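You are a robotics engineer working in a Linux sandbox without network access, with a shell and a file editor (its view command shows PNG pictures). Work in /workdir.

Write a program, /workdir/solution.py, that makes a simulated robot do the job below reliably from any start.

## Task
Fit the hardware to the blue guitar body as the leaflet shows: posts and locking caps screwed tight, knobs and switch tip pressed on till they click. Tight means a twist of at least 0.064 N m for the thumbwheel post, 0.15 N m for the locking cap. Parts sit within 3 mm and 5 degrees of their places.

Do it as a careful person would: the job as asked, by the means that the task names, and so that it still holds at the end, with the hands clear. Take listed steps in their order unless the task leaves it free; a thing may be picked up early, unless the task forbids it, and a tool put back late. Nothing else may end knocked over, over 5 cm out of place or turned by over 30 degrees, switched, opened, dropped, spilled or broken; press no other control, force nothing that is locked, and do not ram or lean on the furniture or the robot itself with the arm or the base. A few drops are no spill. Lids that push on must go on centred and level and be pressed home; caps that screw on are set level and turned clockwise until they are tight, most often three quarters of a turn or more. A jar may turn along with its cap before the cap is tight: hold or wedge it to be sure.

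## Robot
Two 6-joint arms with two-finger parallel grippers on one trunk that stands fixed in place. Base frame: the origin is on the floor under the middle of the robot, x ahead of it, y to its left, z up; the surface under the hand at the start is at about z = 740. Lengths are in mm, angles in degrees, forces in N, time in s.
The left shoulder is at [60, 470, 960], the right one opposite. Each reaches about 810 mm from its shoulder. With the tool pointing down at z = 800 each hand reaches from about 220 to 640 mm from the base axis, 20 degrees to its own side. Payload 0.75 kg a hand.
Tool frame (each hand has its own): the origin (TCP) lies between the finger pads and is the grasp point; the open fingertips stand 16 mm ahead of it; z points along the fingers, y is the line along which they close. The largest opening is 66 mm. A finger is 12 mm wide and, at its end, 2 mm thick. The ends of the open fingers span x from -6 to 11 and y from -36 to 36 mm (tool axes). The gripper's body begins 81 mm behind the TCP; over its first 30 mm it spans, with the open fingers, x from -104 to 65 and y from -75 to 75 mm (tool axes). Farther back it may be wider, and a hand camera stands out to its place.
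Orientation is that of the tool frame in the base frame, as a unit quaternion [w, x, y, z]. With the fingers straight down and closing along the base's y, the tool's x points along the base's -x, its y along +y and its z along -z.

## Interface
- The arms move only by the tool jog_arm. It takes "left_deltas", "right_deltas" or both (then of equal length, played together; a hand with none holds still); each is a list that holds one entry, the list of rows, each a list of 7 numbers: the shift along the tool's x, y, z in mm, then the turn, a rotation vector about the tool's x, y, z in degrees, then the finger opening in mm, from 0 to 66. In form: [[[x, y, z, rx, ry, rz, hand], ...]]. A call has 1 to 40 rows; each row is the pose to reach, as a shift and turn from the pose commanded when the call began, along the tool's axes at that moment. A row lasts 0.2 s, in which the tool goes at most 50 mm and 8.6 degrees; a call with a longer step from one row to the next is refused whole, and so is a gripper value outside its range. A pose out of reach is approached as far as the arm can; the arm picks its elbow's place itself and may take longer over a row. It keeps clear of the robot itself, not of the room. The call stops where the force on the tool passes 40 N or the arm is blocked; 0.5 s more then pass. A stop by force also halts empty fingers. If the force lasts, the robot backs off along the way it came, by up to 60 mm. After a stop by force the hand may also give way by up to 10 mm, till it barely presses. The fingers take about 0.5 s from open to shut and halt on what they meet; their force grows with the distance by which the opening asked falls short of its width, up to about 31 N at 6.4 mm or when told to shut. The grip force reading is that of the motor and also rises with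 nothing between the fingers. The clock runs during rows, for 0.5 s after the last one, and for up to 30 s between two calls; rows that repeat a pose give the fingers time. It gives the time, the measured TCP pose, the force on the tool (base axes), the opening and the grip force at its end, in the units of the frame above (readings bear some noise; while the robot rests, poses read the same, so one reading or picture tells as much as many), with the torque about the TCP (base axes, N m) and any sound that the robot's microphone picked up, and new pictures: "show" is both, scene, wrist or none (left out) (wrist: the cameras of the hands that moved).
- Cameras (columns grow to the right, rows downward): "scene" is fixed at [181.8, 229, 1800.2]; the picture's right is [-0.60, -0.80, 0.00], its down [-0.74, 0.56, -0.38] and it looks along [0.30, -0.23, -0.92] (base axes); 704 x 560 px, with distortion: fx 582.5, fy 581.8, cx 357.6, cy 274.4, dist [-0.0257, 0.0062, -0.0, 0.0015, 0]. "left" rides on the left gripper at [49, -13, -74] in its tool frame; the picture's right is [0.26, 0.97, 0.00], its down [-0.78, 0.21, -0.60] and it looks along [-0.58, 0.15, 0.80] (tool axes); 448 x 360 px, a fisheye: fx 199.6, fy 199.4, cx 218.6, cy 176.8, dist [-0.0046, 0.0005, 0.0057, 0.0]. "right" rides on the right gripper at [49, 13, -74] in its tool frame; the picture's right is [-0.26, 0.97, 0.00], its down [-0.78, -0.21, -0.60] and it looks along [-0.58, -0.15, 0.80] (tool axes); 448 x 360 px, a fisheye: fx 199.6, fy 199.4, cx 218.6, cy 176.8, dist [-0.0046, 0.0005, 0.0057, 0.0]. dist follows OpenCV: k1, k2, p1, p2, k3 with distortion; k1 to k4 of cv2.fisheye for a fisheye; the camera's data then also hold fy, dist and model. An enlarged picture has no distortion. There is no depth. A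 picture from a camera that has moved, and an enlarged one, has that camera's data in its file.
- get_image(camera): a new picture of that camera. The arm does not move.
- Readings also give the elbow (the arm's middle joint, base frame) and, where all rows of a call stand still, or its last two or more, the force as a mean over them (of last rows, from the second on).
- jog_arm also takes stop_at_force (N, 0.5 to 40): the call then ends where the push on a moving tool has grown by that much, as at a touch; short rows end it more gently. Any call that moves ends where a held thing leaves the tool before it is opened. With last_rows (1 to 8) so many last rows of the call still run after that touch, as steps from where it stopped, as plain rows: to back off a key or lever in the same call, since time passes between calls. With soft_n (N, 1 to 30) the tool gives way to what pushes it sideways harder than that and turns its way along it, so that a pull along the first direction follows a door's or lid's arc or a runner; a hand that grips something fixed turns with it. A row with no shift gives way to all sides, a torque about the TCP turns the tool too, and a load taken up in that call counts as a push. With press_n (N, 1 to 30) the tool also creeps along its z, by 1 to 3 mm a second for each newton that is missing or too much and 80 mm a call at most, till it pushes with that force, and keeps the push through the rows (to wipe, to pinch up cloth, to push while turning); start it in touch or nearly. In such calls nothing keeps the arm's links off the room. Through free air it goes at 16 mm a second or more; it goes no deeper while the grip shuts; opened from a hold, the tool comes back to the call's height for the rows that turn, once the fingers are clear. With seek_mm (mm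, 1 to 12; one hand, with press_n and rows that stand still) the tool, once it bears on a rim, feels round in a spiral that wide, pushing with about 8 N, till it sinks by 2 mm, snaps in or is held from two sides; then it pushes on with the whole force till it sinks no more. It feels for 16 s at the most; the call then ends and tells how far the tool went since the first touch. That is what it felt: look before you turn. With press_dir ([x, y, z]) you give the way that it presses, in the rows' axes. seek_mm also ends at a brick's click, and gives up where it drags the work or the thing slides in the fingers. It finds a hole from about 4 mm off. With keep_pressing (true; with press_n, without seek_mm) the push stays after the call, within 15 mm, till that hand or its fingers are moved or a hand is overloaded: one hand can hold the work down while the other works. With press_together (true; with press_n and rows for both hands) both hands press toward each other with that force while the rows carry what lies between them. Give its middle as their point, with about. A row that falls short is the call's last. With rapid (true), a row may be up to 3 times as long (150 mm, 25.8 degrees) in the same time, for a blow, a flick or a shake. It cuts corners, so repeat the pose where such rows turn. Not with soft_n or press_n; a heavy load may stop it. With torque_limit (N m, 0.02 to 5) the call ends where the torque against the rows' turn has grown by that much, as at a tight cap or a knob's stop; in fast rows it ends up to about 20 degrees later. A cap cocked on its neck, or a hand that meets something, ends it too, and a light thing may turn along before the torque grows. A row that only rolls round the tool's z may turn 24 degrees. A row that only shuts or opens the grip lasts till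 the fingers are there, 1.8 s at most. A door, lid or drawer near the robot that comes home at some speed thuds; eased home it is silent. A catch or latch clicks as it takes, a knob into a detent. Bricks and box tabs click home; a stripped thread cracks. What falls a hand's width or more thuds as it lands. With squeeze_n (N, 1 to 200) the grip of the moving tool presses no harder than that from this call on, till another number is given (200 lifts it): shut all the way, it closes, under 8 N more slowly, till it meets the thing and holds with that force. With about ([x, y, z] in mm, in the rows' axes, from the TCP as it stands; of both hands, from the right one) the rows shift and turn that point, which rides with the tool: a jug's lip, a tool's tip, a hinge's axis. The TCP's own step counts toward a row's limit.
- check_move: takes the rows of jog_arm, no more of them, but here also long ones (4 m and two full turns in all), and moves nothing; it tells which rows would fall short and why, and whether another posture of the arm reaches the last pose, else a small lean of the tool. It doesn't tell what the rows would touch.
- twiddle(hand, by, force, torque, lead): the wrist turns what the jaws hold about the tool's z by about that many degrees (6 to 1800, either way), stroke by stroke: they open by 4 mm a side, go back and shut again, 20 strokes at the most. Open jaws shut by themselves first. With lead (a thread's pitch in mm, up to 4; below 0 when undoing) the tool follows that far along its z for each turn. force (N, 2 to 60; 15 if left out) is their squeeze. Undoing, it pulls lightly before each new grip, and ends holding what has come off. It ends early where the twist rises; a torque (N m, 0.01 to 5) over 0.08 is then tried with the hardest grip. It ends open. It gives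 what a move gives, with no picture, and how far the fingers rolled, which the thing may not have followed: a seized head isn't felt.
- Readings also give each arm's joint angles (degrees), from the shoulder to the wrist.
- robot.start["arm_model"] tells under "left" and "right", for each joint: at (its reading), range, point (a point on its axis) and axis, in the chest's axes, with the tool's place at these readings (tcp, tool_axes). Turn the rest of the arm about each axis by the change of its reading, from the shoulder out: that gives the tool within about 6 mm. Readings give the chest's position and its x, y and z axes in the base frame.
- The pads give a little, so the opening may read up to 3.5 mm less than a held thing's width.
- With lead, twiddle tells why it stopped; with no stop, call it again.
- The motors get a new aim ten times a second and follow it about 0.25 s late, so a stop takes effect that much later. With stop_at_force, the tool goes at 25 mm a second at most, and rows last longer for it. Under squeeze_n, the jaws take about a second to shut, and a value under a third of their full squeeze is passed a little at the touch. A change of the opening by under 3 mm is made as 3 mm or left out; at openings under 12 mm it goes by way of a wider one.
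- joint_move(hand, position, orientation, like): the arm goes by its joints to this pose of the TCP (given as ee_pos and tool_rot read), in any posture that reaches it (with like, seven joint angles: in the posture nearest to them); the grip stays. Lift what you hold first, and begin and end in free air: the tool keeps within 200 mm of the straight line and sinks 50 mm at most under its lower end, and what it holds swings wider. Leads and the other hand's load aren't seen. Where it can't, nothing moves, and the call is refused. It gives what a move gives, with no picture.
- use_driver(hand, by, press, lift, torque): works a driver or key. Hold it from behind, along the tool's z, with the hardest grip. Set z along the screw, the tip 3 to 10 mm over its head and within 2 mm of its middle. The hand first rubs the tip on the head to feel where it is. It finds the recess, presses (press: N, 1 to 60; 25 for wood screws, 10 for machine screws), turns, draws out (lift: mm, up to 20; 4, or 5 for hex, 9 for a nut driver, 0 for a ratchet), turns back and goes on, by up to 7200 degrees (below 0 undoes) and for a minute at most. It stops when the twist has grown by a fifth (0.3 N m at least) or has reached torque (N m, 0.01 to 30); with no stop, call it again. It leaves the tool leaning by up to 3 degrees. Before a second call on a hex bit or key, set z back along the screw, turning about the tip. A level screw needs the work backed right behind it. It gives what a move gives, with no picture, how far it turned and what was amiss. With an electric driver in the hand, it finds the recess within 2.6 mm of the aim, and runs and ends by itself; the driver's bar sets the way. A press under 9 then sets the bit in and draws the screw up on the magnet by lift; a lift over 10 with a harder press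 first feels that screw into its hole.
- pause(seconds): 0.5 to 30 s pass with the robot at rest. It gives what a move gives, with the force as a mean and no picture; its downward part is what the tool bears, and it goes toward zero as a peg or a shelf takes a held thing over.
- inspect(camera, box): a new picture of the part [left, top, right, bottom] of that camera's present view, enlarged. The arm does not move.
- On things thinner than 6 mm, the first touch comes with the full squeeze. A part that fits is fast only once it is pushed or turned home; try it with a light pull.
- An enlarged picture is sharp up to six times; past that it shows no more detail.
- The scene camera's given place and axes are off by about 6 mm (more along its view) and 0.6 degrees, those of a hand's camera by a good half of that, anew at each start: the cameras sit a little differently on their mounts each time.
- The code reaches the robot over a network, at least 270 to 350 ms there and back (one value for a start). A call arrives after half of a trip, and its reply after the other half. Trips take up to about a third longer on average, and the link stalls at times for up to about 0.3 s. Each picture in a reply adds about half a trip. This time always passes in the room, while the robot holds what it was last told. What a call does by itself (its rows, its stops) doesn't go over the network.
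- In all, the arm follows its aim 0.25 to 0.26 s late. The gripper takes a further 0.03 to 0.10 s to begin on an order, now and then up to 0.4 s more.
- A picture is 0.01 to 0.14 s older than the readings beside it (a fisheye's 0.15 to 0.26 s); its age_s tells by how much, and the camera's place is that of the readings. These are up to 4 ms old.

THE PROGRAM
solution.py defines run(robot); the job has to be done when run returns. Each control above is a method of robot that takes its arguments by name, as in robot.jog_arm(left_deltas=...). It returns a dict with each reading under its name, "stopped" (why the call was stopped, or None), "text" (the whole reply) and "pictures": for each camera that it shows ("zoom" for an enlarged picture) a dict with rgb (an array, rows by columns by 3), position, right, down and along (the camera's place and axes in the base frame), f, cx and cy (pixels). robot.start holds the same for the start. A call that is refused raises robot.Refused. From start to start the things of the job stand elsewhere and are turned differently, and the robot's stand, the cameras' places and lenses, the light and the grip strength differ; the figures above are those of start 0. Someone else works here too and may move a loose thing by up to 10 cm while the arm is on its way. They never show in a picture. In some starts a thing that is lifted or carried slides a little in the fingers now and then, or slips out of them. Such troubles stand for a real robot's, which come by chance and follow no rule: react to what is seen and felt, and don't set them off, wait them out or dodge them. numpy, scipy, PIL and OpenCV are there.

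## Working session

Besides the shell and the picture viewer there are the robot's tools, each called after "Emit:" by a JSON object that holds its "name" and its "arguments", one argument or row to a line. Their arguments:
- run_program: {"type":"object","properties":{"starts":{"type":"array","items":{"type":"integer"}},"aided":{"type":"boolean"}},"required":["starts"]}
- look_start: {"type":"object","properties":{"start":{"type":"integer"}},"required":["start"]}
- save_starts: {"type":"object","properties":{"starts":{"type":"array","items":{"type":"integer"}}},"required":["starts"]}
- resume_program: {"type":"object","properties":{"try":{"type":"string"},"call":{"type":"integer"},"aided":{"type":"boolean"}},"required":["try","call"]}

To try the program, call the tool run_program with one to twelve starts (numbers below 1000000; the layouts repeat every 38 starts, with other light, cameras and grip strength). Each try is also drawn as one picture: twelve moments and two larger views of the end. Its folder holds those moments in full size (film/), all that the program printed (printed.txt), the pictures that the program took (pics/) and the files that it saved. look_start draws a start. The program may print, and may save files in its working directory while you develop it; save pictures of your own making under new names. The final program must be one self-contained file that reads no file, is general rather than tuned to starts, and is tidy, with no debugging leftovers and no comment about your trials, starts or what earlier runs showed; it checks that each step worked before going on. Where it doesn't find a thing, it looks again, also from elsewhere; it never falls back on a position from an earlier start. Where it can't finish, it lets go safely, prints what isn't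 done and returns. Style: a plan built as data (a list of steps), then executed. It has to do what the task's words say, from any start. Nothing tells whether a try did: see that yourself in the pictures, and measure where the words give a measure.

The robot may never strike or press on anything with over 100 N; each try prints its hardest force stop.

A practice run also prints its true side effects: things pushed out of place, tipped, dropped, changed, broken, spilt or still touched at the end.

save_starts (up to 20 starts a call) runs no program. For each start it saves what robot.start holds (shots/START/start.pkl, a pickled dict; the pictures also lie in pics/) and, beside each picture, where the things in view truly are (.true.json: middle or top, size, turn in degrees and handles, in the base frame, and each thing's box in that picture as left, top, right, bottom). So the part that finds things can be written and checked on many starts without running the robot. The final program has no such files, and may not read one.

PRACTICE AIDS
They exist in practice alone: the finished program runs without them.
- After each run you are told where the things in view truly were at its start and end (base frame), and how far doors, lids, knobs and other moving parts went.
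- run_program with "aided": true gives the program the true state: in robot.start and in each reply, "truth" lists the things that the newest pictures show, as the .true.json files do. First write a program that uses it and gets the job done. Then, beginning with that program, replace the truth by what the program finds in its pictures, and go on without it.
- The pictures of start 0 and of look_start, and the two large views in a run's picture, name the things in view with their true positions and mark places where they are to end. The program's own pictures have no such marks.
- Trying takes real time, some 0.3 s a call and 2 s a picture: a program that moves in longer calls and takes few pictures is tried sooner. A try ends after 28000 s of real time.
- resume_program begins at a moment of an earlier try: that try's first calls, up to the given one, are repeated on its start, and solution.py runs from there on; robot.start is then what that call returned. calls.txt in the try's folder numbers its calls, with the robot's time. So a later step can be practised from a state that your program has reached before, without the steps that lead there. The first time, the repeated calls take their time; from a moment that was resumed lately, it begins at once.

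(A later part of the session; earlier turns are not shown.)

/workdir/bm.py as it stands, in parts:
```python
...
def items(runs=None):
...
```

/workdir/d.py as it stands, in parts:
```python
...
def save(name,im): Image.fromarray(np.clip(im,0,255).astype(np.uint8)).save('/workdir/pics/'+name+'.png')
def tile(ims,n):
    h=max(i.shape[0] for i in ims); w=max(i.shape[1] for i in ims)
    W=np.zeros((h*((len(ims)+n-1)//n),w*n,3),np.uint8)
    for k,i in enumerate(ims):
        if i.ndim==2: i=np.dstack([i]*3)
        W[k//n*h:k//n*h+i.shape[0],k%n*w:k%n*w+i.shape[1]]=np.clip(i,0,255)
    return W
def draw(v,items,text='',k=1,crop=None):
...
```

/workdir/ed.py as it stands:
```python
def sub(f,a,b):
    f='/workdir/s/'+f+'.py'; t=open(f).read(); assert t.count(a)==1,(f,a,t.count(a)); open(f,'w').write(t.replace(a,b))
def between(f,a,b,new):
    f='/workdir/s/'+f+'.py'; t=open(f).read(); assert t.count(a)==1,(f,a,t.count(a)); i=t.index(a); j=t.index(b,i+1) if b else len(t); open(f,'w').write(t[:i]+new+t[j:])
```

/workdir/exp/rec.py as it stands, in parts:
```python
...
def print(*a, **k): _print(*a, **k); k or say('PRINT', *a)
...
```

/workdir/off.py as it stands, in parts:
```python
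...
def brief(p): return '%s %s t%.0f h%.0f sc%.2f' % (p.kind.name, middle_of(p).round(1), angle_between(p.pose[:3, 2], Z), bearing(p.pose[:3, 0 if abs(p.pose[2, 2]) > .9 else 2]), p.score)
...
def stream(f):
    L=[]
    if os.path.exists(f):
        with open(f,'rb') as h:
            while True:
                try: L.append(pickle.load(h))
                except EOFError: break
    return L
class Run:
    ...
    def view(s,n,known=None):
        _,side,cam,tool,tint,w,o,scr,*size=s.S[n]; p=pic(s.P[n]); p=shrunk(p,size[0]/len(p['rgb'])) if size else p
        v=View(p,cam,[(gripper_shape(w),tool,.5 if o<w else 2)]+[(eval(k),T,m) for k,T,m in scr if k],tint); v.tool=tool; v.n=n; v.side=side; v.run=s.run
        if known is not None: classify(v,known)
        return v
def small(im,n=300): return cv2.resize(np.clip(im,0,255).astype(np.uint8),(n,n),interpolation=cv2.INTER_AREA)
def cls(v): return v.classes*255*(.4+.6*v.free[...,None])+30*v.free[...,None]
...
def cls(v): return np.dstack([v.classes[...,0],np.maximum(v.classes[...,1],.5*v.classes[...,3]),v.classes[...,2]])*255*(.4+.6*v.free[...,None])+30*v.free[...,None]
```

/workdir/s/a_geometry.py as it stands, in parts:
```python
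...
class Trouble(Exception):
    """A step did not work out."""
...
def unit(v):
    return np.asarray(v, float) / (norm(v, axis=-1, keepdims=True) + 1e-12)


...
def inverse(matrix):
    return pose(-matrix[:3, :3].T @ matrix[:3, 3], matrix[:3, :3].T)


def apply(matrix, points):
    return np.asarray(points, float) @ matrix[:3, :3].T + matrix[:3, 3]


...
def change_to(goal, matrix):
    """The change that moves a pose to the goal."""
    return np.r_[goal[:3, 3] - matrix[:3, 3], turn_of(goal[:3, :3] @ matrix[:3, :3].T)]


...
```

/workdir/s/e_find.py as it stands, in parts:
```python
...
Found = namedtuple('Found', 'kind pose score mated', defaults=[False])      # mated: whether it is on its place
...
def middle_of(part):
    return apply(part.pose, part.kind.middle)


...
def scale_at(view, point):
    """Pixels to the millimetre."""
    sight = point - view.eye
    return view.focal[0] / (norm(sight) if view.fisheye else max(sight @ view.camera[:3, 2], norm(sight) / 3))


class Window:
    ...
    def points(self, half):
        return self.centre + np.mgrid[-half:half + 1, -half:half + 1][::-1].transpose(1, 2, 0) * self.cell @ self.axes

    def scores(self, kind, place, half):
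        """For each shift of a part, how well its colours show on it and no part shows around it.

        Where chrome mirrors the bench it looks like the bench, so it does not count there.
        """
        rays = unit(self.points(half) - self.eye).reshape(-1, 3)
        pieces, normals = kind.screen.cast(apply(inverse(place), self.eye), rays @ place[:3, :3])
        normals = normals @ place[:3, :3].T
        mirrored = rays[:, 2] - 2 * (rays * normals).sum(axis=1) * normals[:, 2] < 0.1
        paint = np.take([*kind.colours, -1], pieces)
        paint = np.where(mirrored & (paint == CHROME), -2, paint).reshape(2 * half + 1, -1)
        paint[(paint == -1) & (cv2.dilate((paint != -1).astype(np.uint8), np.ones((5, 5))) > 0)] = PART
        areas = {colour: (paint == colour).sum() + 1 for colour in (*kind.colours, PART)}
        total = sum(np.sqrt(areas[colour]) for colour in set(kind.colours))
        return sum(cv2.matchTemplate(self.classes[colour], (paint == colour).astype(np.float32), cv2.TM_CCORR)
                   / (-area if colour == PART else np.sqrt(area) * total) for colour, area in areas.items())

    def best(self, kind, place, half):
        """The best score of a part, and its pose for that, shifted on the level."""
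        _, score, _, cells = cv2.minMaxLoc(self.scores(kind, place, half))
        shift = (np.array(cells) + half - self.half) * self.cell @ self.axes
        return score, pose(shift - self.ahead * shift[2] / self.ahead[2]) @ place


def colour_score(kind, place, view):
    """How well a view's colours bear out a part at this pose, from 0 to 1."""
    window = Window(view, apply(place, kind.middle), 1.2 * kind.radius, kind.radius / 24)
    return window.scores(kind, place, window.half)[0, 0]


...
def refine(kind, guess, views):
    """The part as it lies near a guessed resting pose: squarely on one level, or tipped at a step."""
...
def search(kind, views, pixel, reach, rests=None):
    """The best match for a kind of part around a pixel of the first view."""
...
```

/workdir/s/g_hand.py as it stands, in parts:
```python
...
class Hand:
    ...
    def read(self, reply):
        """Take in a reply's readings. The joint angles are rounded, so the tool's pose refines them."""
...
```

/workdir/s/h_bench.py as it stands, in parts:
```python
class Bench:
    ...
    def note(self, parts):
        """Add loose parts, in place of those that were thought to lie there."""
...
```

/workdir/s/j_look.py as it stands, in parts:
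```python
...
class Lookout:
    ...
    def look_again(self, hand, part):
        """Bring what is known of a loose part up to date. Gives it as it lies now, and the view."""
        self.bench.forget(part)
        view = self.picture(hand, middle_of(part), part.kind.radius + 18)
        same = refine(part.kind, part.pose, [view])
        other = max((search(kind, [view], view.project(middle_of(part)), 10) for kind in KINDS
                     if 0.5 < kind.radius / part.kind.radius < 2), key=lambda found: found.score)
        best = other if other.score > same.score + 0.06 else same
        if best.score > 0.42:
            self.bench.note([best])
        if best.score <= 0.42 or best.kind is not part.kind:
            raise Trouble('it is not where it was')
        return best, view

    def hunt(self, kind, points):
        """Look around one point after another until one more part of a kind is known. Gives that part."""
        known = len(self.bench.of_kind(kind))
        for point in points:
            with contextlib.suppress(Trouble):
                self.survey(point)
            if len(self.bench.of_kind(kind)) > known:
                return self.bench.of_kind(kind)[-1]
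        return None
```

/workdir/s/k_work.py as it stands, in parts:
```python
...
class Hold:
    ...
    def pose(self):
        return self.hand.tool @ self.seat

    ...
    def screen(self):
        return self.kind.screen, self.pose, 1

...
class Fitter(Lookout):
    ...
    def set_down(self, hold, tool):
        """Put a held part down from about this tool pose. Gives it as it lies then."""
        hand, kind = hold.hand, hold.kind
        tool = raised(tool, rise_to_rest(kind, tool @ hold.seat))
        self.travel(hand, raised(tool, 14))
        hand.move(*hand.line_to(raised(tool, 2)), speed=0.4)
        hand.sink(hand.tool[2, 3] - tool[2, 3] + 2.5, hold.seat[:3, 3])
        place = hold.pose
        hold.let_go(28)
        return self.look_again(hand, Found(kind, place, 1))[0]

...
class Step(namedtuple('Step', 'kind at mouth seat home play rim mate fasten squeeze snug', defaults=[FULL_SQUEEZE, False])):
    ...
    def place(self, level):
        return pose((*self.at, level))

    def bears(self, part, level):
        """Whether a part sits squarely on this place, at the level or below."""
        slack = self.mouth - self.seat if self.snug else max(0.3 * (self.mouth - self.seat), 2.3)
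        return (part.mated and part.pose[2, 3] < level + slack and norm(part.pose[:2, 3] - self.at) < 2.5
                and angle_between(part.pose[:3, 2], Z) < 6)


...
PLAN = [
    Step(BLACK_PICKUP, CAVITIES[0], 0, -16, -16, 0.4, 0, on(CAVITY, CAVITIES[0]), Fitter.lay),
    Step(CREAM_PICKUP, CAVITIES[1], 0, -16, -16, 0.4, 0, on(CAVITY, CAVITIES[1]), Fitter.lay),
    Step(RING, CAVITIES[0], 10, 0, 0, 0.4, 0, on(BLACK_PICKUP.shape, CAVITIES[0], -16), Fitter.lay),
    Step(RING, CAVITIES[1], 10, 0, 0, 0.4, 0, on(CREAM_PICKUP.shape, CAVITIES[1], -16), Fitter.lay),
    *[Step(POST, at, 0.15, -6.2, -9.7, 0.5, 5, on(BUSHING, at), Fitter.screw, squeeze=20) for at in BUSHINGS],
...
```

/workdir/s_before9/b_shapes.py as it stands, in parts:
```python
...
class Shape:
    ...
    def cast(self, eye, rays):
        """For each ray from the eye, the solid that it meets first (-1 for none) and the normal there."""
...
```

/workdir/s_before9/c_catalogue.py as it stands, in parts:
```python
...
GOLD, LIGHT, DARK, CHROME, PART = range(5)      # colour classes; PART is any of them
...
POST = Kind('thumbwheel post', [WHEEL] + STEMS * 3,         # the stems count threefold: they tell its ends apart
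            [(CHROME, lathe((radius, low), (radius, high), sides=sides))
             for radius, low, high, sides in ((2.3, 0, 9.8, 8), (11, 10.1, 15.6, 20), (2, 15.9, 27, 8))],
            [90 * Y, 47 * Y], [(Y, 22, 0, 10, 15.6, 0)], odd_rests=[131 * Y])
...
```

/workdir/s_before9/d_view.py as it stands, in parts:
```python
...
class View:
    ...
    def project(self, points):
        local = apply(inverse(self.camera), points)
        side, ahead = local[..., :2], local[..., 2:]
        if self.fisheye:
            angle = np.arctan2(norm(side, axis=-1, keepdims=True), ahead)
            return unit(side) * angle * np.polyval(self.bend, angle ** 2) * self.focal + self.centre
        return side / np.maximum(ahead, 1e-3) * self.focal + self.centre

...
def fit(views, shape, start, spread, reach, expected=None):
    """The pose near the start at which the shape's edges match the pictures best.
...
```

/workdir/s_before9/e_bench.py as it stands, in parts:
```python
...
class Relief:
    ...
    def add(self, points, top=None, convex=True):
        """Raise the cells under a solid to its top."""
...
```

View /workdir/pics/a.png

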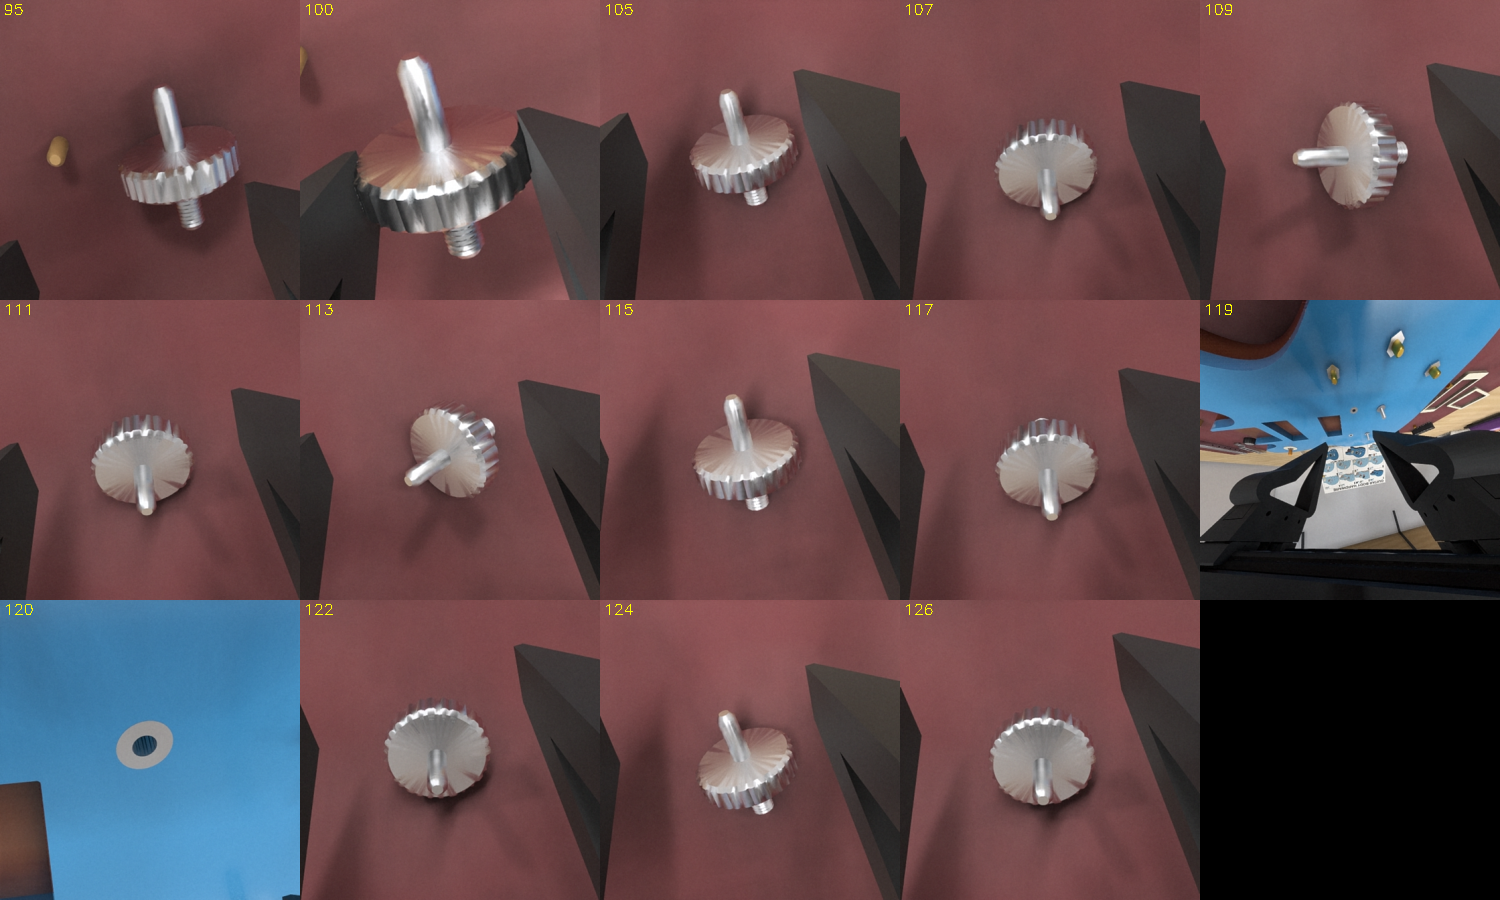

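```bash
cd /workdir && cat > t1.py <<'E'
from off import *
R=Run('012_start8')
v=R.view(115,[])
true=search(POST,[v],v.project(np.array([-51.5,-374,-33.3])),10); print(brief(true))
ims=[]
for n in (105,107,109,111,113,115,117,122,124,126):
    v=R.view(n,[])
    same=refine(POST,true.pose,[v]); other=search(POST,[v],v.project(middle_of(true)),10)
    f=fit([v],POST.shape,same.pose,[1,1,.3,1,1,1],3)
    print(n,brief(same),'edge %.2f col %.2f'%(f.score,colour_score(POST,same.pose,v)),'|',brief(other), 'col %.2f'%colour_score(POST,other.pose,v))
    ims.append(small(draw(v,POST.shape,same.pose)))
    ims.append(small(cls(v)))
save('a',tile(ims,6))
E
python3 t1.py; cat d.py | head -30
```

```text
thumbwheel post [ -51.9 -374.2  -33.3] t48 h-60 sc0.77
105 thumbwheel post [ -51.5 -374.   -33.3] t48 h-60 sc0.76 edge 0.63 col 0.89 | thumbwheel post [ -51.5 -374.   -33.3] t48 h-60 sc0.76 col 0.88
import sys,pickle,json,os,glob,time
from PIL import Image
for _f in sorted(glob.glob('/workdir/s/*.py')): exec(compile(open(_f).read(),_f,'exec'))
np.set_printoptions(precision=2,suppress=True,linewidth=200)
def save(name,im): Image.fromarray(np.clip(im,0,255).astype(np.uint8)).save('/workdir/pics/'+name+'.png')
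def tile(ims,n):
    h=max(i.shape[0] for i in ims); w=max(i.shape[1] for i in ims)
    W=np.zeros((h*((len(ims)+n-1)//n),w*n,3),np.uint8)
    for k,i in enumerate(ims):
        if i.ndim==2: i=np.dstack([i]*3)
        W[k//n*h:k//n*h+i.shape[0],k%n*w:k%n*w+i.shape[1]]=np.clip(i,0,255)
    return W
def draw(v,items,text='',k=1,crop=None):
    im=cv2.resize(v.rgb,None,fx=k,fy=k,interpolation=cv2.INTER_CUBIC).copy()
    for i,(sh,T) in enumerate(items):
        e=v.edges_of(sh,T)
        for u in e.pixels: 
            a=np.round((u+.5)*k-.5).astype(int); im[a[1],a[0]]=[(0,255,0),(255,0,255),(0,255,255),(255,255,0)][i%4]
    if crop is not None:
        c,r=crop; c=np.clip((np.array(c)*k).astype(int),r,np.array(im.shape[1::-1])-r); im=im[c[1]-r:c[1]+r,c[0]-r:c[0]+r].copy()
    cv2.putText(im,text,(3,14),0,.45,(0,0,0),3); cv2.putText(im,text,(3,14),0,.45,(255,255,255),1); return im
def ortho(v,z,x0,x1,y0,y1,s):
    A,B=np.meshgrid(np.arange(x1,x0,-s),np.arange(y1,y0,-s),indexing='ij')
    return cv2.remap(v.rgb,v.project(np.stack([A,B,np.full_like(A,z,float)],-1)).astype(np.float32),None,cv2.INTER_LINEAR)
OFF={0:(0,0),1:(50,0),2:(50,-100),3:(50,-100),4:(100,0),5:(50,0),6:(100,-150),7:(50,0),8:(0,-100),9:(50,-100),10:(50,-50),11:(50,0),12:(100,0),13:(0,-100),14:(0,0),15:(0,-50),16:(50,0),17:(50,-50),18:(0,0),19:(100,-50)}
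from scipy.spatial import cKDTree
def tune(build,p0,sd,groups,reaches=(8,6,4,3,3,3),quiet=False):
    """groups: list of dict(views=[(view,key)], pose, cov, exp); build(p,key)->Shape"""
    p=np.array(p0,float); n=len(p); sd=np.broadcast_to(sd,n)
    for reach in reaches:Traceback (most recent call last):
  File "/workdir/t1.py", line 11, in <module>
    ims.append(small(draw(v,POST.shape,same.pose)))
                     ~~~~^^^^^^^^^^^^^^^^^^^^^^^^
  File "/workdir/d.py", line 15, in draw
    for i,(sh,T) in enumerate(items):
                    ~~~~~~~~~^^^^^^^
TypeError: 'Shape' object is not iterable
```

```bash
cd /workdir && sed -i 's/draw(v,POST.shape,same.pose)/draw(v,[(POST.shape,same.pose)])/' t1.py && python3 t1.py
```

```text
thumbwheel post [ -51.9 -374.2  -33.3] t48 h-60 sc0.77
105 thumbwheel post [ -51.5 -374.   -33.3] t48 h-60 sc0.76 edge 0.63 col 0.89 | thumbwheel post [ -51.5 -374.   -33.3] t48 h-60 sc0.76 col 0.88
107 thumbwheel post [ -51.1 -375.6  -33.2] t48 h-57 sc0.14 edge 0.36 col -0.06 | thumbwheel post [ -50.4 -377.3  -33.7] t131 h34 sc0.51 col 0.81
109 thumbwheel post [ -50.  -374.9  -33.3] t48 h-61 sc0.76 edge 0.55 col 0.96 | thumbwheel post [ -50.  -374.9  -33.3] t48 h-60 sc0.76 col 0.96
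111 thumbwheel post [ -51.  -375.5  -33.2] t48 h-57 sc0.14 edge 0.37 col -0.06 | thumbwheel post [ -50.  -376.7  -33.3] t47 h-22 sc0.56 col 0.95
113 thumbwheel post [ -50.1 -375.4  -33.3] t48 h-60 sc0.75 edge 0.54 col 0.96 | thumbwheel post [ -50.4 -374.7  -34. ] t132 h123 sc0.64 col 0.92
115 thumbwheel post [ -51.9 -374.2  -33.4] t48 h-60 sc0.77 edge 0.61 col 0.94 | thumbwheel post [ -51.9 -374.2  -33.3] t48 h-60 sc0.77 col 0.94
117 thumbwheel post [ -50.5 -376.   -33.3] t48 h-60 sc0.20 edge 0.44 col -0.01 | thumbwheel post [ -50.2 -375.7  -33.8] t131 h-61 sc0.53 col 0.83
122 thumbwheel post [ -50.3 -375.9  -33.2] t47 h-60 sc0.62 edge 0.46 col 0.85 | thumbwheel post [ -50.5 -377.   -33.3] t47 h-85 sc0.63 col 0.92
124 thumbwheel post [ -51.5 -374.4  -33.4] t48 h-60 sc0.75 edge 0.57 col 0.93 | thumbwheel post [ -51.5 -374.4  -33.4] t48 h-60 sc0.75 col 0.93
126 thumbwheel post [ -50.4 -375.9  -33.2] t47 h-59 sc0.63 edge 0.48 col 0.87 | thumbwheel post [ -50.4 -376.   -33.8] t131 h119 sc0.68 col 0.98
```

View /workdir/pics/a.png

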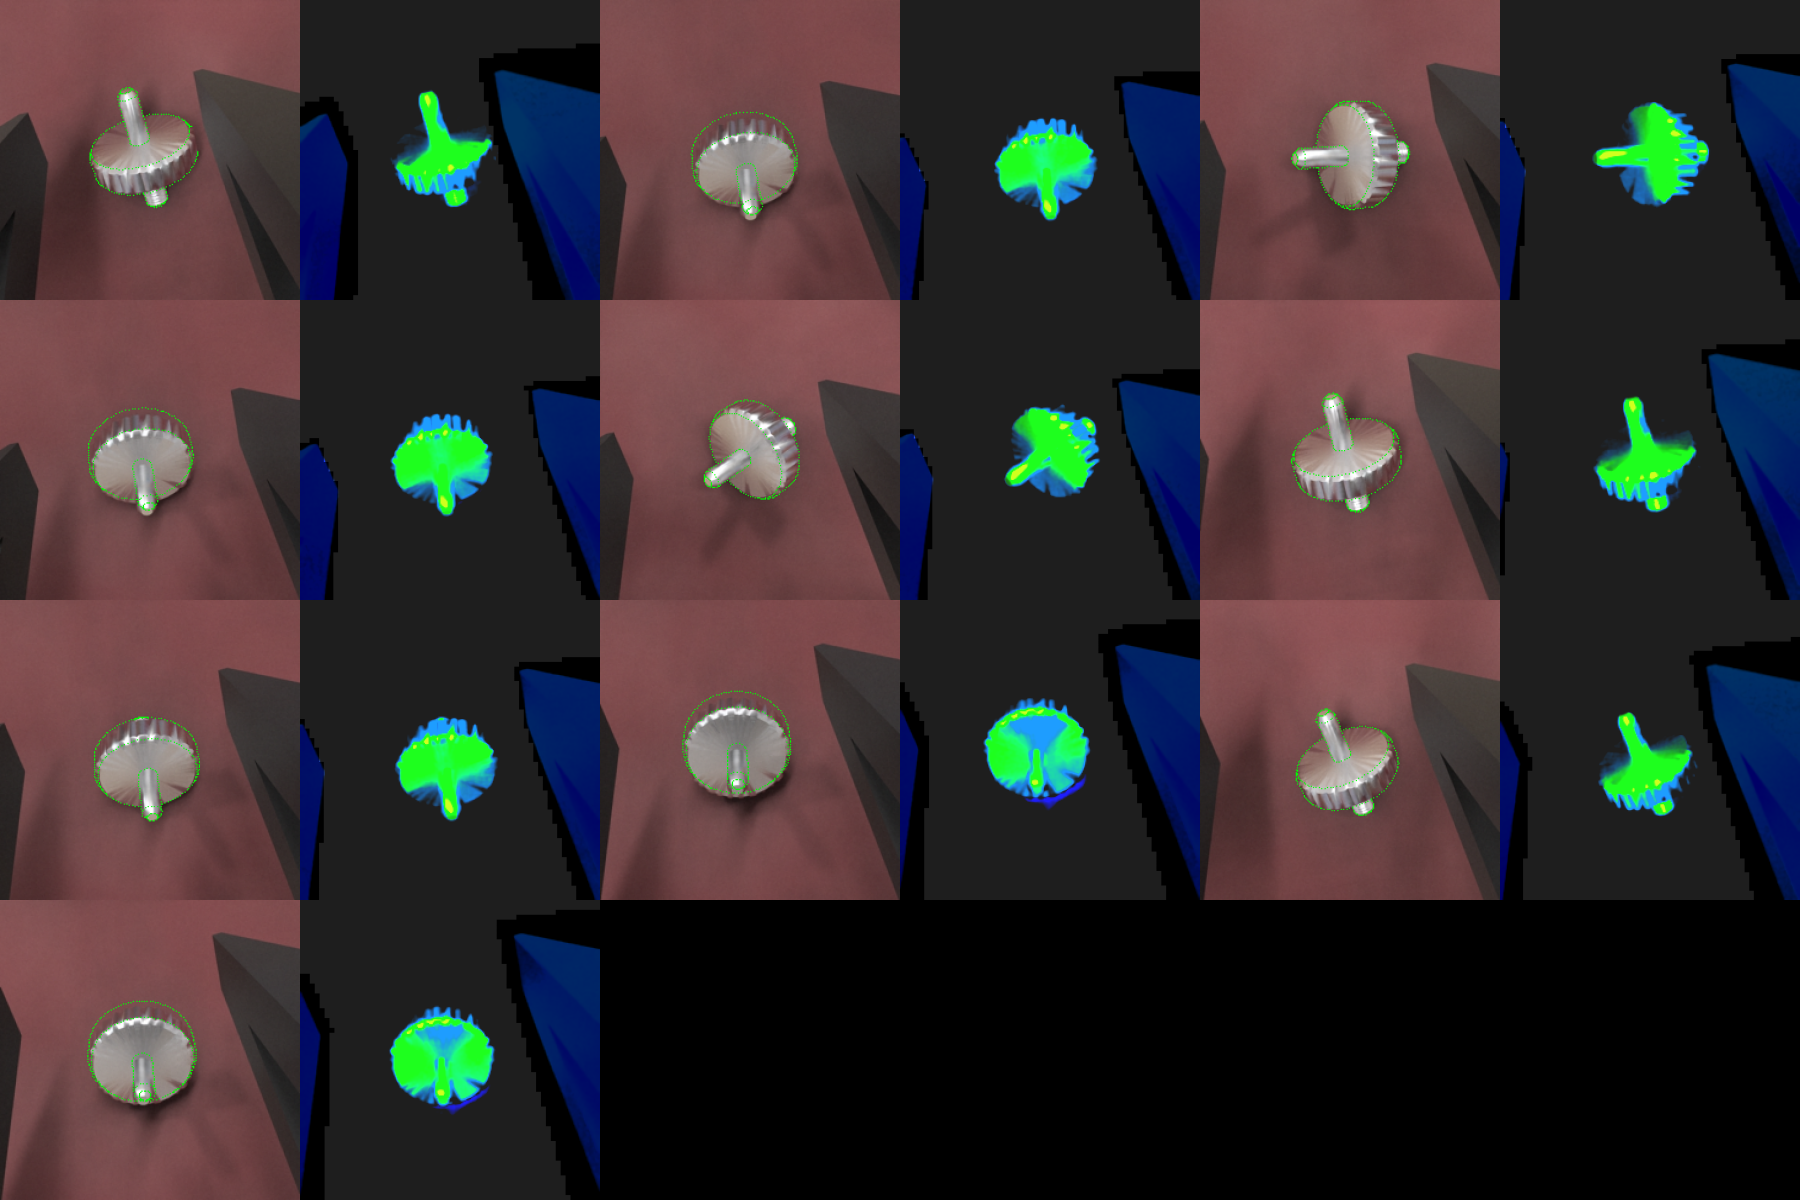

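```bash
cd /workdir && cp -r s s_before10 && cat ed.py bm.py bn.py | head -90
```

```text
def sub(f,a,b):
    f='/workdir/s/'+f+'.py'; t=open(f).read(); assert t.count(a)==1,(f,a,t.count(a)); open(f,'w').write(t.replace(a,b))
def between(f,a,b,new):
    f='/workdir/s/'+f+'.py'; t=open(f).read(); assert t.count(a)==1,(f,a,t.count(a)); i=t.index(a); j=t.index(b,i+1) if b else len(t); open(f,'w').write(t[:i]+new+t[j:])
from off import *
import re
NAMES={'black humbucker':BLACK_PICKUP,'cream':CREAM_PICKUP,'ring':RING,'bridge':BRIDGE,'saddle':SADDLE,'tailpiece':TAILPIECE,'post':POST,'cap':CAP,'knob':KNOB,'tip':TIP}
def truth(s):
    t=json.load(open(f'/workdir/shots/{s}/pics/000_scene.true.json')); L=[v for v in t.values() if isinstance(v,list)][0]
    o=np.array([441.5+OFF[s][0],-6+OFF[s][1],792.7])
    return [(next(k for n,k in NAMES.items() if n in x['name']),np.array(x['centre'])-o,x['tilt'],x['yaw']) for x in L if any(n in x['name'] for n in NAMES) and 'knob' not in x['name']]
def items(runs=None):
    out=[]
    for run in runs or sorted(os.path.basename(r) for r in glob.glob('/workdir/runs/009_*')):
        s=int(run.split('start')[1]); T=truth(s); txt=open(f'/workdir/runs/{run}/dev.txt').read(); R=Run(run)
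        for m in re.finditer(r'found (knob|switch tip|thumbwheel post) \[(.*?)\] t(\d+) h(\S+) sc(\S+)',txt):
            p=np.array(m[2].split(),float); k=TIP if 'tip' in m[1] else KNOB
            if all(norm((p-t[1])[:2])>14 for t in T) and not ('post' in m[1] and (p[0]>-150)): T.append((k,p,int(m[3]) if 'post' not in m[1] else 0,None))
        picks=[(int(m[1]),np.array(m[2].split(),float)) for m in re.finditer(r'\[(\d+) \d+\] plan .*? \[(.*?)\]',txt)]
        grabs=[int(m[1]) for m in re.finditer(r'\[(\d+) \d+\]   measure ',txt)]
        for k,p,tilt,yaw in T:
            mine=[n for n,q in picks if norm((p-q)[:2])<14]; end=1e9
            for n in mine:
                nxt=min([a for a,q in picks if a>n]+[1e9])
                if any(n<g<nxt for g in grabs) or (s,k) in((4,BLACK_PICKUP),) or (s==2 and k is KNOB and p[0]<-140) or (s==10 and k is POST and p[0]<50): end=min(end,n+3*any(n<g<nxt for g in grabs))
            for n in R.S:
                if n<end and n in R.P:
                    cam=R.S[n][2]; d=norm(cam[:3,3]-p)
                    if d<420 and angle_between(cam[:3,3]-p,Z)<80 and (p-cam[:3,3])@cam[:3,2]>20: out.append((run,n,KINDS.index(k),p,tilt,yaw))
    res=[]; last=None
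    for it in sorted(out,key=lambda i:i[:2]):
        if it[:2]!=last: v=RUN(it[0]).view(it[1]); last=it[:2]
        k=KINDS[it[2]]; pts=it[3]+np.array([[1,0,0],[-1,0,0],[0,1,0],[0,-1,0],[0,0,0]])*k.radius*.85
        if v.shows(pts).all() and not (GROUND.at(v.on_level(v.project(pts),0))==0).any(): res.append(it+(scale_at(v,it[3]),angle_between(v.eye-it[3],Z)))
    return res
RUN=functools.cache(Run)
if __name__=='__main__':
    I=items(); pickle.dump(I,open('bm.pkl','wb'))
    for j,k in enumerate(KINDS): print(k.name,sum(i[2]==j for i in I),len({(i[0],tuple(i[3])) for i in I if i[2]==j}))
"""recognition benchmark: bn.py kinds(comma) [stride]"""
from bm import *
import multiprocessing as mp, collections
cv2.setNumThreads(1)
I=pickle.load(open('bm.pkl','rb'))
def one(i):
    run,n,k,p,tilt,yaw,sc,sl=I[i]; v=RUN(run).view(n); t=time.process_time()
    if 'coarser' in globals(): v=coarser(v,p)
    classify(v,FITTINGS); kind=KINDS[k]
    out=[search(c,[v],v.project(p),max(10,kind.radius/3)) for c in KINDS if (c.radius>30)==(kind.radius>30)]
    return i,[(KINDS.index(f.kind),f.pose,f.score) for f in out],time.process_time()-t
def chosen(ks,most):
    out=[]
    for k in ks:
        L=[i for i,it in enumerate(I) if it[2]==k and it[6]>1.0]; out+=L[::max(1,len(L)//most)]
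    return out
if __name__=='__main__':
    ks=list(map(int,sys.argv[1].split(','))); R=mp.Pool(2).map(one,chosen(ks,int(sys.argv[2]))); pickle.dump(R,open('bn.pkl','wb'))
    for k in ks:
        rows=[]; conf=collections.Counter()
        for i,out,t in R:
            run,n,kk,p,tilt,yaw,sc,sl=I[i]
            if kk!=k: continue
            me=next(o for o in out if o[0]==k); other=max((o for o in out if o[0]!=k),key=lambda o:o[2])
            e=apply(me[1],KINDS[k].middle)-p; dt=abs(angle_between(me[1][:3,2],Z)-tilt)
            rows.append((me[2],me[2]-other[2],norm(e[:2]),abs(e[2]),dt,t))
            if other[2]>me[2]: conf[KINDS[other[0]].name]+=1
        r=np.array(rows); print(f'{KINDS[k].name:16} n{len(r)} score',np.percentile(r[:,0],[5,25,50]),'margin',np.percentile(r[:,1],[5,25,50]),'xy>5:',(r[:,2]>5).sum(),'z>3:',(r[:,3]>3).sum(),'tilt>7:',(r[:,4]>7).sum(),'t %.2f'%r[:,5].mean(),dict(conf))
```

```bash
cd /workdir && grep -h "twisted" runs/01[0-2]_start*/dev.txt | head -30; cat > t2.py <<'E'
from off import *
for run in sorted(glob.glob('runs/012_start*')):
    run=run.split('/')[1]; R=Run(run); txt=open(f'runs/{run}/dev.txt').read().splitlines()
    absent=set()
    for i,l in enumerate(txt):
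        if 'ABSENT' in l:
            absent.add(next(int(m[1:].split()[0]) for m in txt[i:] if 'sighted' in m))
    for n,k,cam in stream(f'runs/{run}/places.pkl'):
        step=PLAN[k]; v=R.view(n); v.camera=cam; kind=step.kind
        levels = np.linspace(step.home, step.mouth, int(step.mouth - step.home) // 3 + 2)
        starts = [step.place(level) for level in levels]
        reach = 2 * scale_at(v, starts[0][:3, 3])
        fits = [fit([v], kind.shape, start, [0.4, 0.4, 1.5, 1.5, 1.5, 1], reach) for start in starts]
        best = max(fits, key=lambda found: found.score - 0.005 * abs(found.pose[2, 3] - step.seat))
        print(run[4:],n,k,'ABSENT' if n in absent else 'there','%.2f'%best.score,change_to(best.pose,step.place(step.seat)),step.bears(Found(kind,best.pose,1,True),step.seat))
E
python3 t2.py > t2.txt; grep ABSENT t2.txt | sort -k5 -r | head -14; echo; grep there t2.txt | sort -k5 | head -8
```

```text
[230 594]   twisted (np.float64(1460.3395303651562), np.True_)
[259 570]   twisted (np.float64(558.0734381223931), np.True_)
[289 673]   twisted (np.float64(803.1124805304873), False)
[210 514]   twisted (np.float64(1443.7688212269275), np.True_)
[207 537]   twisted (np.float64(1447.7612673631027), np.True_)
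[210 540]   twisted (np.float64(1466.8298882969284), np.True_)
[206 526]   twisted (np.float64(1439.653014234991), np.True_)
[193 524]   twisted (np.float64(1166.764446736796), np.True_)
start9 211 3 ABSENT 0.41 [-0.37  0.06  2.36 -5.96 -0.06  0.02] True
start1 259 9 ABSENT 0.32 [-0.49 -0.19 -2.3   1.58 -1.17 -0.04] True
start3 275 3 ABSENT 0.25 [-0.05  0.45 -3.18  0.01  2.31 -0.2 ] True
start9 127 1 ABSENT 0.25 [ 0.56 -0.21  8.63  6.27 -1.86 -1.87] False
start1 229 8 ABSENT 0.25 [ 0.03  0.6   1.4  -3.61  0.79 -0.5 ] True
start9 171 2 ABSENT 0.23 [ 0.23  0.47  3.94 -0.4   1.36 -0.07] False
start1 200 7 ABSENT 0.21 [ 0.04  0.51 -0.02 -2.46 -0.48 -0.35] True
start3 228 2 ABSENT 0.19 [ 0.31 -0.72  7.13 -0.35 -1.42 -0.24] False
start9 85 0 ABSENT 0.17 [ 0.24 -0.07 -3.17 -7.61  0.54  0.5 ] False
start3 182 1 ABSENT 0.15 [ 0.42  0.08  7.62 -1.36  0.58  0.81] False
start3 141 0 ABSENT 0.15 [ 0.28 -0.09 -2.03 -0.73 -0.78  0.05] True
start14 139 15 ABSENT 0.14 [ 0.78  0.41 -2.51  3.15 -2.12 -0.2 ] True
start13 64 19 ABSENT 0.11 [0.44 0.03 6.8  1.43 1.62 0.04] True
start19 102 4 ABSENT 0.11 [ 0.15 -0.07  5.72 -1.77 -0.99  0.12] False

start13 175 15 there 0.51 [ 0.06 -0.04  0.9  -0.47  0.08 -0.4 ] True
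start0 115 16 there 0.53 [ 0.01 -0.31  0.28 -0.18 -0.61  0.6 ] True
start1 160 5 there 0.53 [-0.31  0.15  0.35 -0.72  0.34 -0.23] True
start0 194 17 there 0.54 [ 0.11  0.04 -1.58  0.09 -0.46 -1.85] True
start15 193 17 there 0.54 [-0.11 -0.21 -0.94 -0.44 -0.14 -0.23] True
start12 262 14 there 0.55 [-0.07  0.37 -2.13  0.13 -0.06 -0.  ] True
start15 257 18 there 0.56 [ 0.22 -0.2  -1.41 -0.72  0.19  1.07] True
start1 131 4 there 0.56 [-0.01 -0.37 -0.56 -0.46  0.54  0.25] True
```

```bash
cd /workdir && (time python3 bn.py 3,4,6 40) 2>&1 | tail -7 && cat > e1.py <<'E'
from ed import *
between('e_find','        Where chrome mirrors the bench','    def best(self, kind','''        Where chrome mirrors the bench it looks like the bench, so it hardly counts there.
        """
        rays = unit(self.points(half) - self.eye)
        pieces, normals = kind.screen.cast(apply(inverse(place), self.eye), rays.reshape(-1, 3) @ place[:3, :3])
        normals = normals.reshape(rays.shape) @ place[:3, :3].T
        mirrored = rays[..., 2] - 2 * (rays * normals).sum(axis=2) * normals[..., 2] < 0.1
        paint = np.take([*kind.colours, -1], pieces).reshape(mirrored.shape)
        paint[(paint == -1) & (cv2.dilate((paint != -1).astype(np.uint8), np.ones((5, 5))) > 0)] = PART
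        masks = {colour: (paint == colour) * np.where(mirrored & (colour == CHROME), 0.04, 1) for colour in (*kind.colours, PART)}
        areas = {colour: mask.sum() + 0.5 for colour, mask in masks.items()}
        total = sum(np.sqrt(areas[colour]) for colour in set(kind.colours))
        return sum(cv2.matchTemplate(self.classes[colour], masks[colour].astype(np.float32), cv2.TM_CCORR)
                   / (-area if colour == PART else np.sqrt(area) * total) for colour, area in areas.items())

''')
between('j_look','        best = other if other.score > same.score + 0.06 else same','    def hunt','''        best = other if other.score > max(same.score, (same.score + part.score) / 2) + 0.06 else same
        seen = max(same.score, other.score) > 0.42
        self.bench.note([best] * int(seen))
        if not seen or best.kind is not part.kind:
            raise Trouble('it is not where it was')
        return best, view

''')
sub('j_look','''"""Bring what is known of a loose part up to date. Gives it as it lies now, and the view."""''','''"""Bring what is known of a loose part up to date. Gives it as it lies now, and the view.

        The better it was seen before, the better another pose has to match to take its place.
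        """''')
sub('k_work','return self.look_again(hand, Found(kind, place, 1))[0]','return self.look_again(hand, Found(kind, place, 0))[0]')
E
python3 e1.py && python3 t1.py && python3 bn.py 3,4,6 40
```

```text
thumbwheel post  n46 score [0.56 0.67 0.71] margin [0.3  0.41 0.44] xy>5: 4 z>3: 0 tilt>7: 2 t 0.50 {}
bridge           n16 score [0.59 0.71 0.78] margin [0.02 0.1  0.16] xy>5: 0 z>3: 2 tilt>7: 2 t 0.59 {'tailpiece': 1}
tailpiece        n31 score [0.67 0.76 0.8 ] margin [0.17 0.24 0.28] xy>5: 0 z>3: 0 tilt>7: 0 t 0.54 {}

real	0m27.530s
user	0m52.023s
sys	0m0.745s
thumbwheel post [ -51.9 -374.2  -33.3] t48 h-60 sc0.74
105 thumbwheel post [ -51.5 -374.   -33.3] t48 h-60 sc0.73 edge 0.63 col 0.83 | thumbwheel post [ -51.5 -374.   -33.3] t48 h-60 sc0.73 col 0.83
107 thumbwheel post [ -51.1 -375.6  -33.2] t48 h-57 sc0.51 edge 0.36 col 0.67 | thumbwheel post [ -49.9 -377.8  -33.9] t131 h-73 sc0.50 col 0.64
109 thumbwheel post [ -50.  -374.9  -33.3] t48 h-61 sc0.72 edge 0.55 col 0.87 | thumbwheel post [ -50.  -374.9  -33.3] t48 h-60 sc0.71 col 0.87
111 thumbwheel post [ -51.  -375.5  -33.2] t48 h-57 sc0.51 edge 0.37 col 0.69 | thumbwheel post [ -50.  -376.7  -33.3] t47 h-22 sc0.50 col 0.83
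113 thumbwheel post [ -50.1 -375.4  -33.3] t48 h-60 sc0.69 edge 0.54 col 0.84 | thumbwheel post [ -50.1 -375.4  -33.3] t48 h-60 sc0.66 col 0.79
115 thumbwheel post [ -51.9 -374.2  -33.4] t48 h-60 sc0.74 edge 0.61 col 0.86 | thumbwheel post [ -51.9 -374.2  -33.3] t48 h-60 sc0.74 col 0.86
117 thumbwheel post [ -50.5 -376.   -33.3] t48 h-60 sc0.57 edge 0.44 col 0.74 | thumbwheel post [ -50.3 -376.7  -33.7] t131 h34 sc0.49 col 0.76
122 thumbwheel post [ -50.3 -375.9  -33.2] t47 h-60 sc0.62 edge 0.46 col 0.85 | thumbwheel post [ -50.5 -377.   -33.3] t47 h-85 sc0.63 col 0.92
124 thumbwheel post [ -51.5 -374.4  -33.4] t48 h-60 sc0.72 edge 0.57 col 0.86 | thumbwheel post [ -51.5 -374.4  -33.4] t48 h-60 sc0.71 col 0.86
126 thumbwheel post [ -50.4 -375.9  -33.2] t47 h-59 sc0.63 edge 0.48 col 0.87 | thumbwheel post [ -50.4 -376.   -33.8] t131 h120 sc0.68 col 0.96
thumbwheel post  n46 score [0.5  0.66 0.69] margin [0.24 0.39 0.43] xy>5: 3 z>3: 0 tilt>7: 1 t 0.51 {}
bridge           n16 score [0.59 0.7  0.77] margin [0.02 0.11 0.16] xy>5: 0 z>3: 2 tilt>7: 2 t 0.58 {'tailpiece': 1}
tailpiece        n31 score [0.67 0.75 0.79] margin [0.16 0.24 0.27] xy>5: 0 z>3: 0 tilt>7: 0 t 0.53 {}
```

```bash
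cd /workdir && sed -i 's/(colour == CHROME), 0.04, 1)/(colour == CHROME), 0.015, 1)/; s/mask.sum() + 0.5 for/mask.sum() + 0.2 for/' s/e_find.py && python3 t1.py | cut -c1-110 && python3 bn.py 3,4,6 40
```

```text
thumbwheel post [ -51.9 -374.2  -33.3] t48 h-60 sc0.76
105 thumbwheel post [ -51.5 -374.   -33.3] t48 h-60 sc0.75 edge 0.63 col 0.87 | thumbwheel post [ -51.5 -374. 
107 thumbwheel post [ -51.1 -375.6  -33.2] t48 h-57 sc0.51 edge 0.36 col 0.67 | thumbwheel post [ -49.9 -377.8
109 thumbwheel post [ -50.  -374.9  -33.3] t48 h-61 sc0.74 edge 0.55 col 0.92 | thumbwheel post [ -50.  -374.9
111 thumbwheel post [ -51.  -375.5  -33.2] t48 h-57 sc0.51 edge 0.37 col 0.68 | thumbwheel post [ -50.  -376.7
113 thumbwheel post [ -50.1 -375.4  -33.3] t48 h-60 sc0.72 edge 0.54 col 0.90 | thumbwheel post [ -50.4 -374.7
115 thumbwheel post [ -51.9 -374.2  -33.4] t48 h-60 sc0.76 edge 0.61 col 0.91 | thumbwheel post [ -51.9 -374.2
117 thumbwheel post [ -50.5 -376.   -33.3] t48 h-60 sc0.57 edge 0.44 col 0.74 | thumbwheel post [ -50.2 -375.7
122 thumbwheel post [ -50.3 -375.9  -33.2] t47 h-60 sc0.62 edge 0.46 col 0.85 | thumbwheel post [ -50.5 -377. 
124 thumbwheel post [ -51.5 -374.4  -33.4] t48 h-60 sc0.74 edge 0.57 col 0.90 | thumbwheel post [ -51.5 -374.4
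126 thumbwheel post [ -50.4 -375.9  -33.2] t47 h-59 sc0.63 edge 0.48 col 0.87 | thumbwheel post [ -50.4 -376. 
thumbwheel post  n46 score [0.52 0.67 0.7 ] margin [0.26 0.4  0.44] xy>5: 4 z>3: 0 tilt>7: 2 t 0.48 {}
bridge           n16 score [0.59 0.71 0.77] margin [0.02 0.1  0.16] xy>5: 0 z>3: 2 tilt>7: 2 t 0.55 {'tailpiece': 1}
tailpiece        n31 score [0.67 0.76 0.8 ] margin [0.17 0.24 0.27] xy>5: 0 z>3: 0 tilt>7: 0 t 0.55 {}
```

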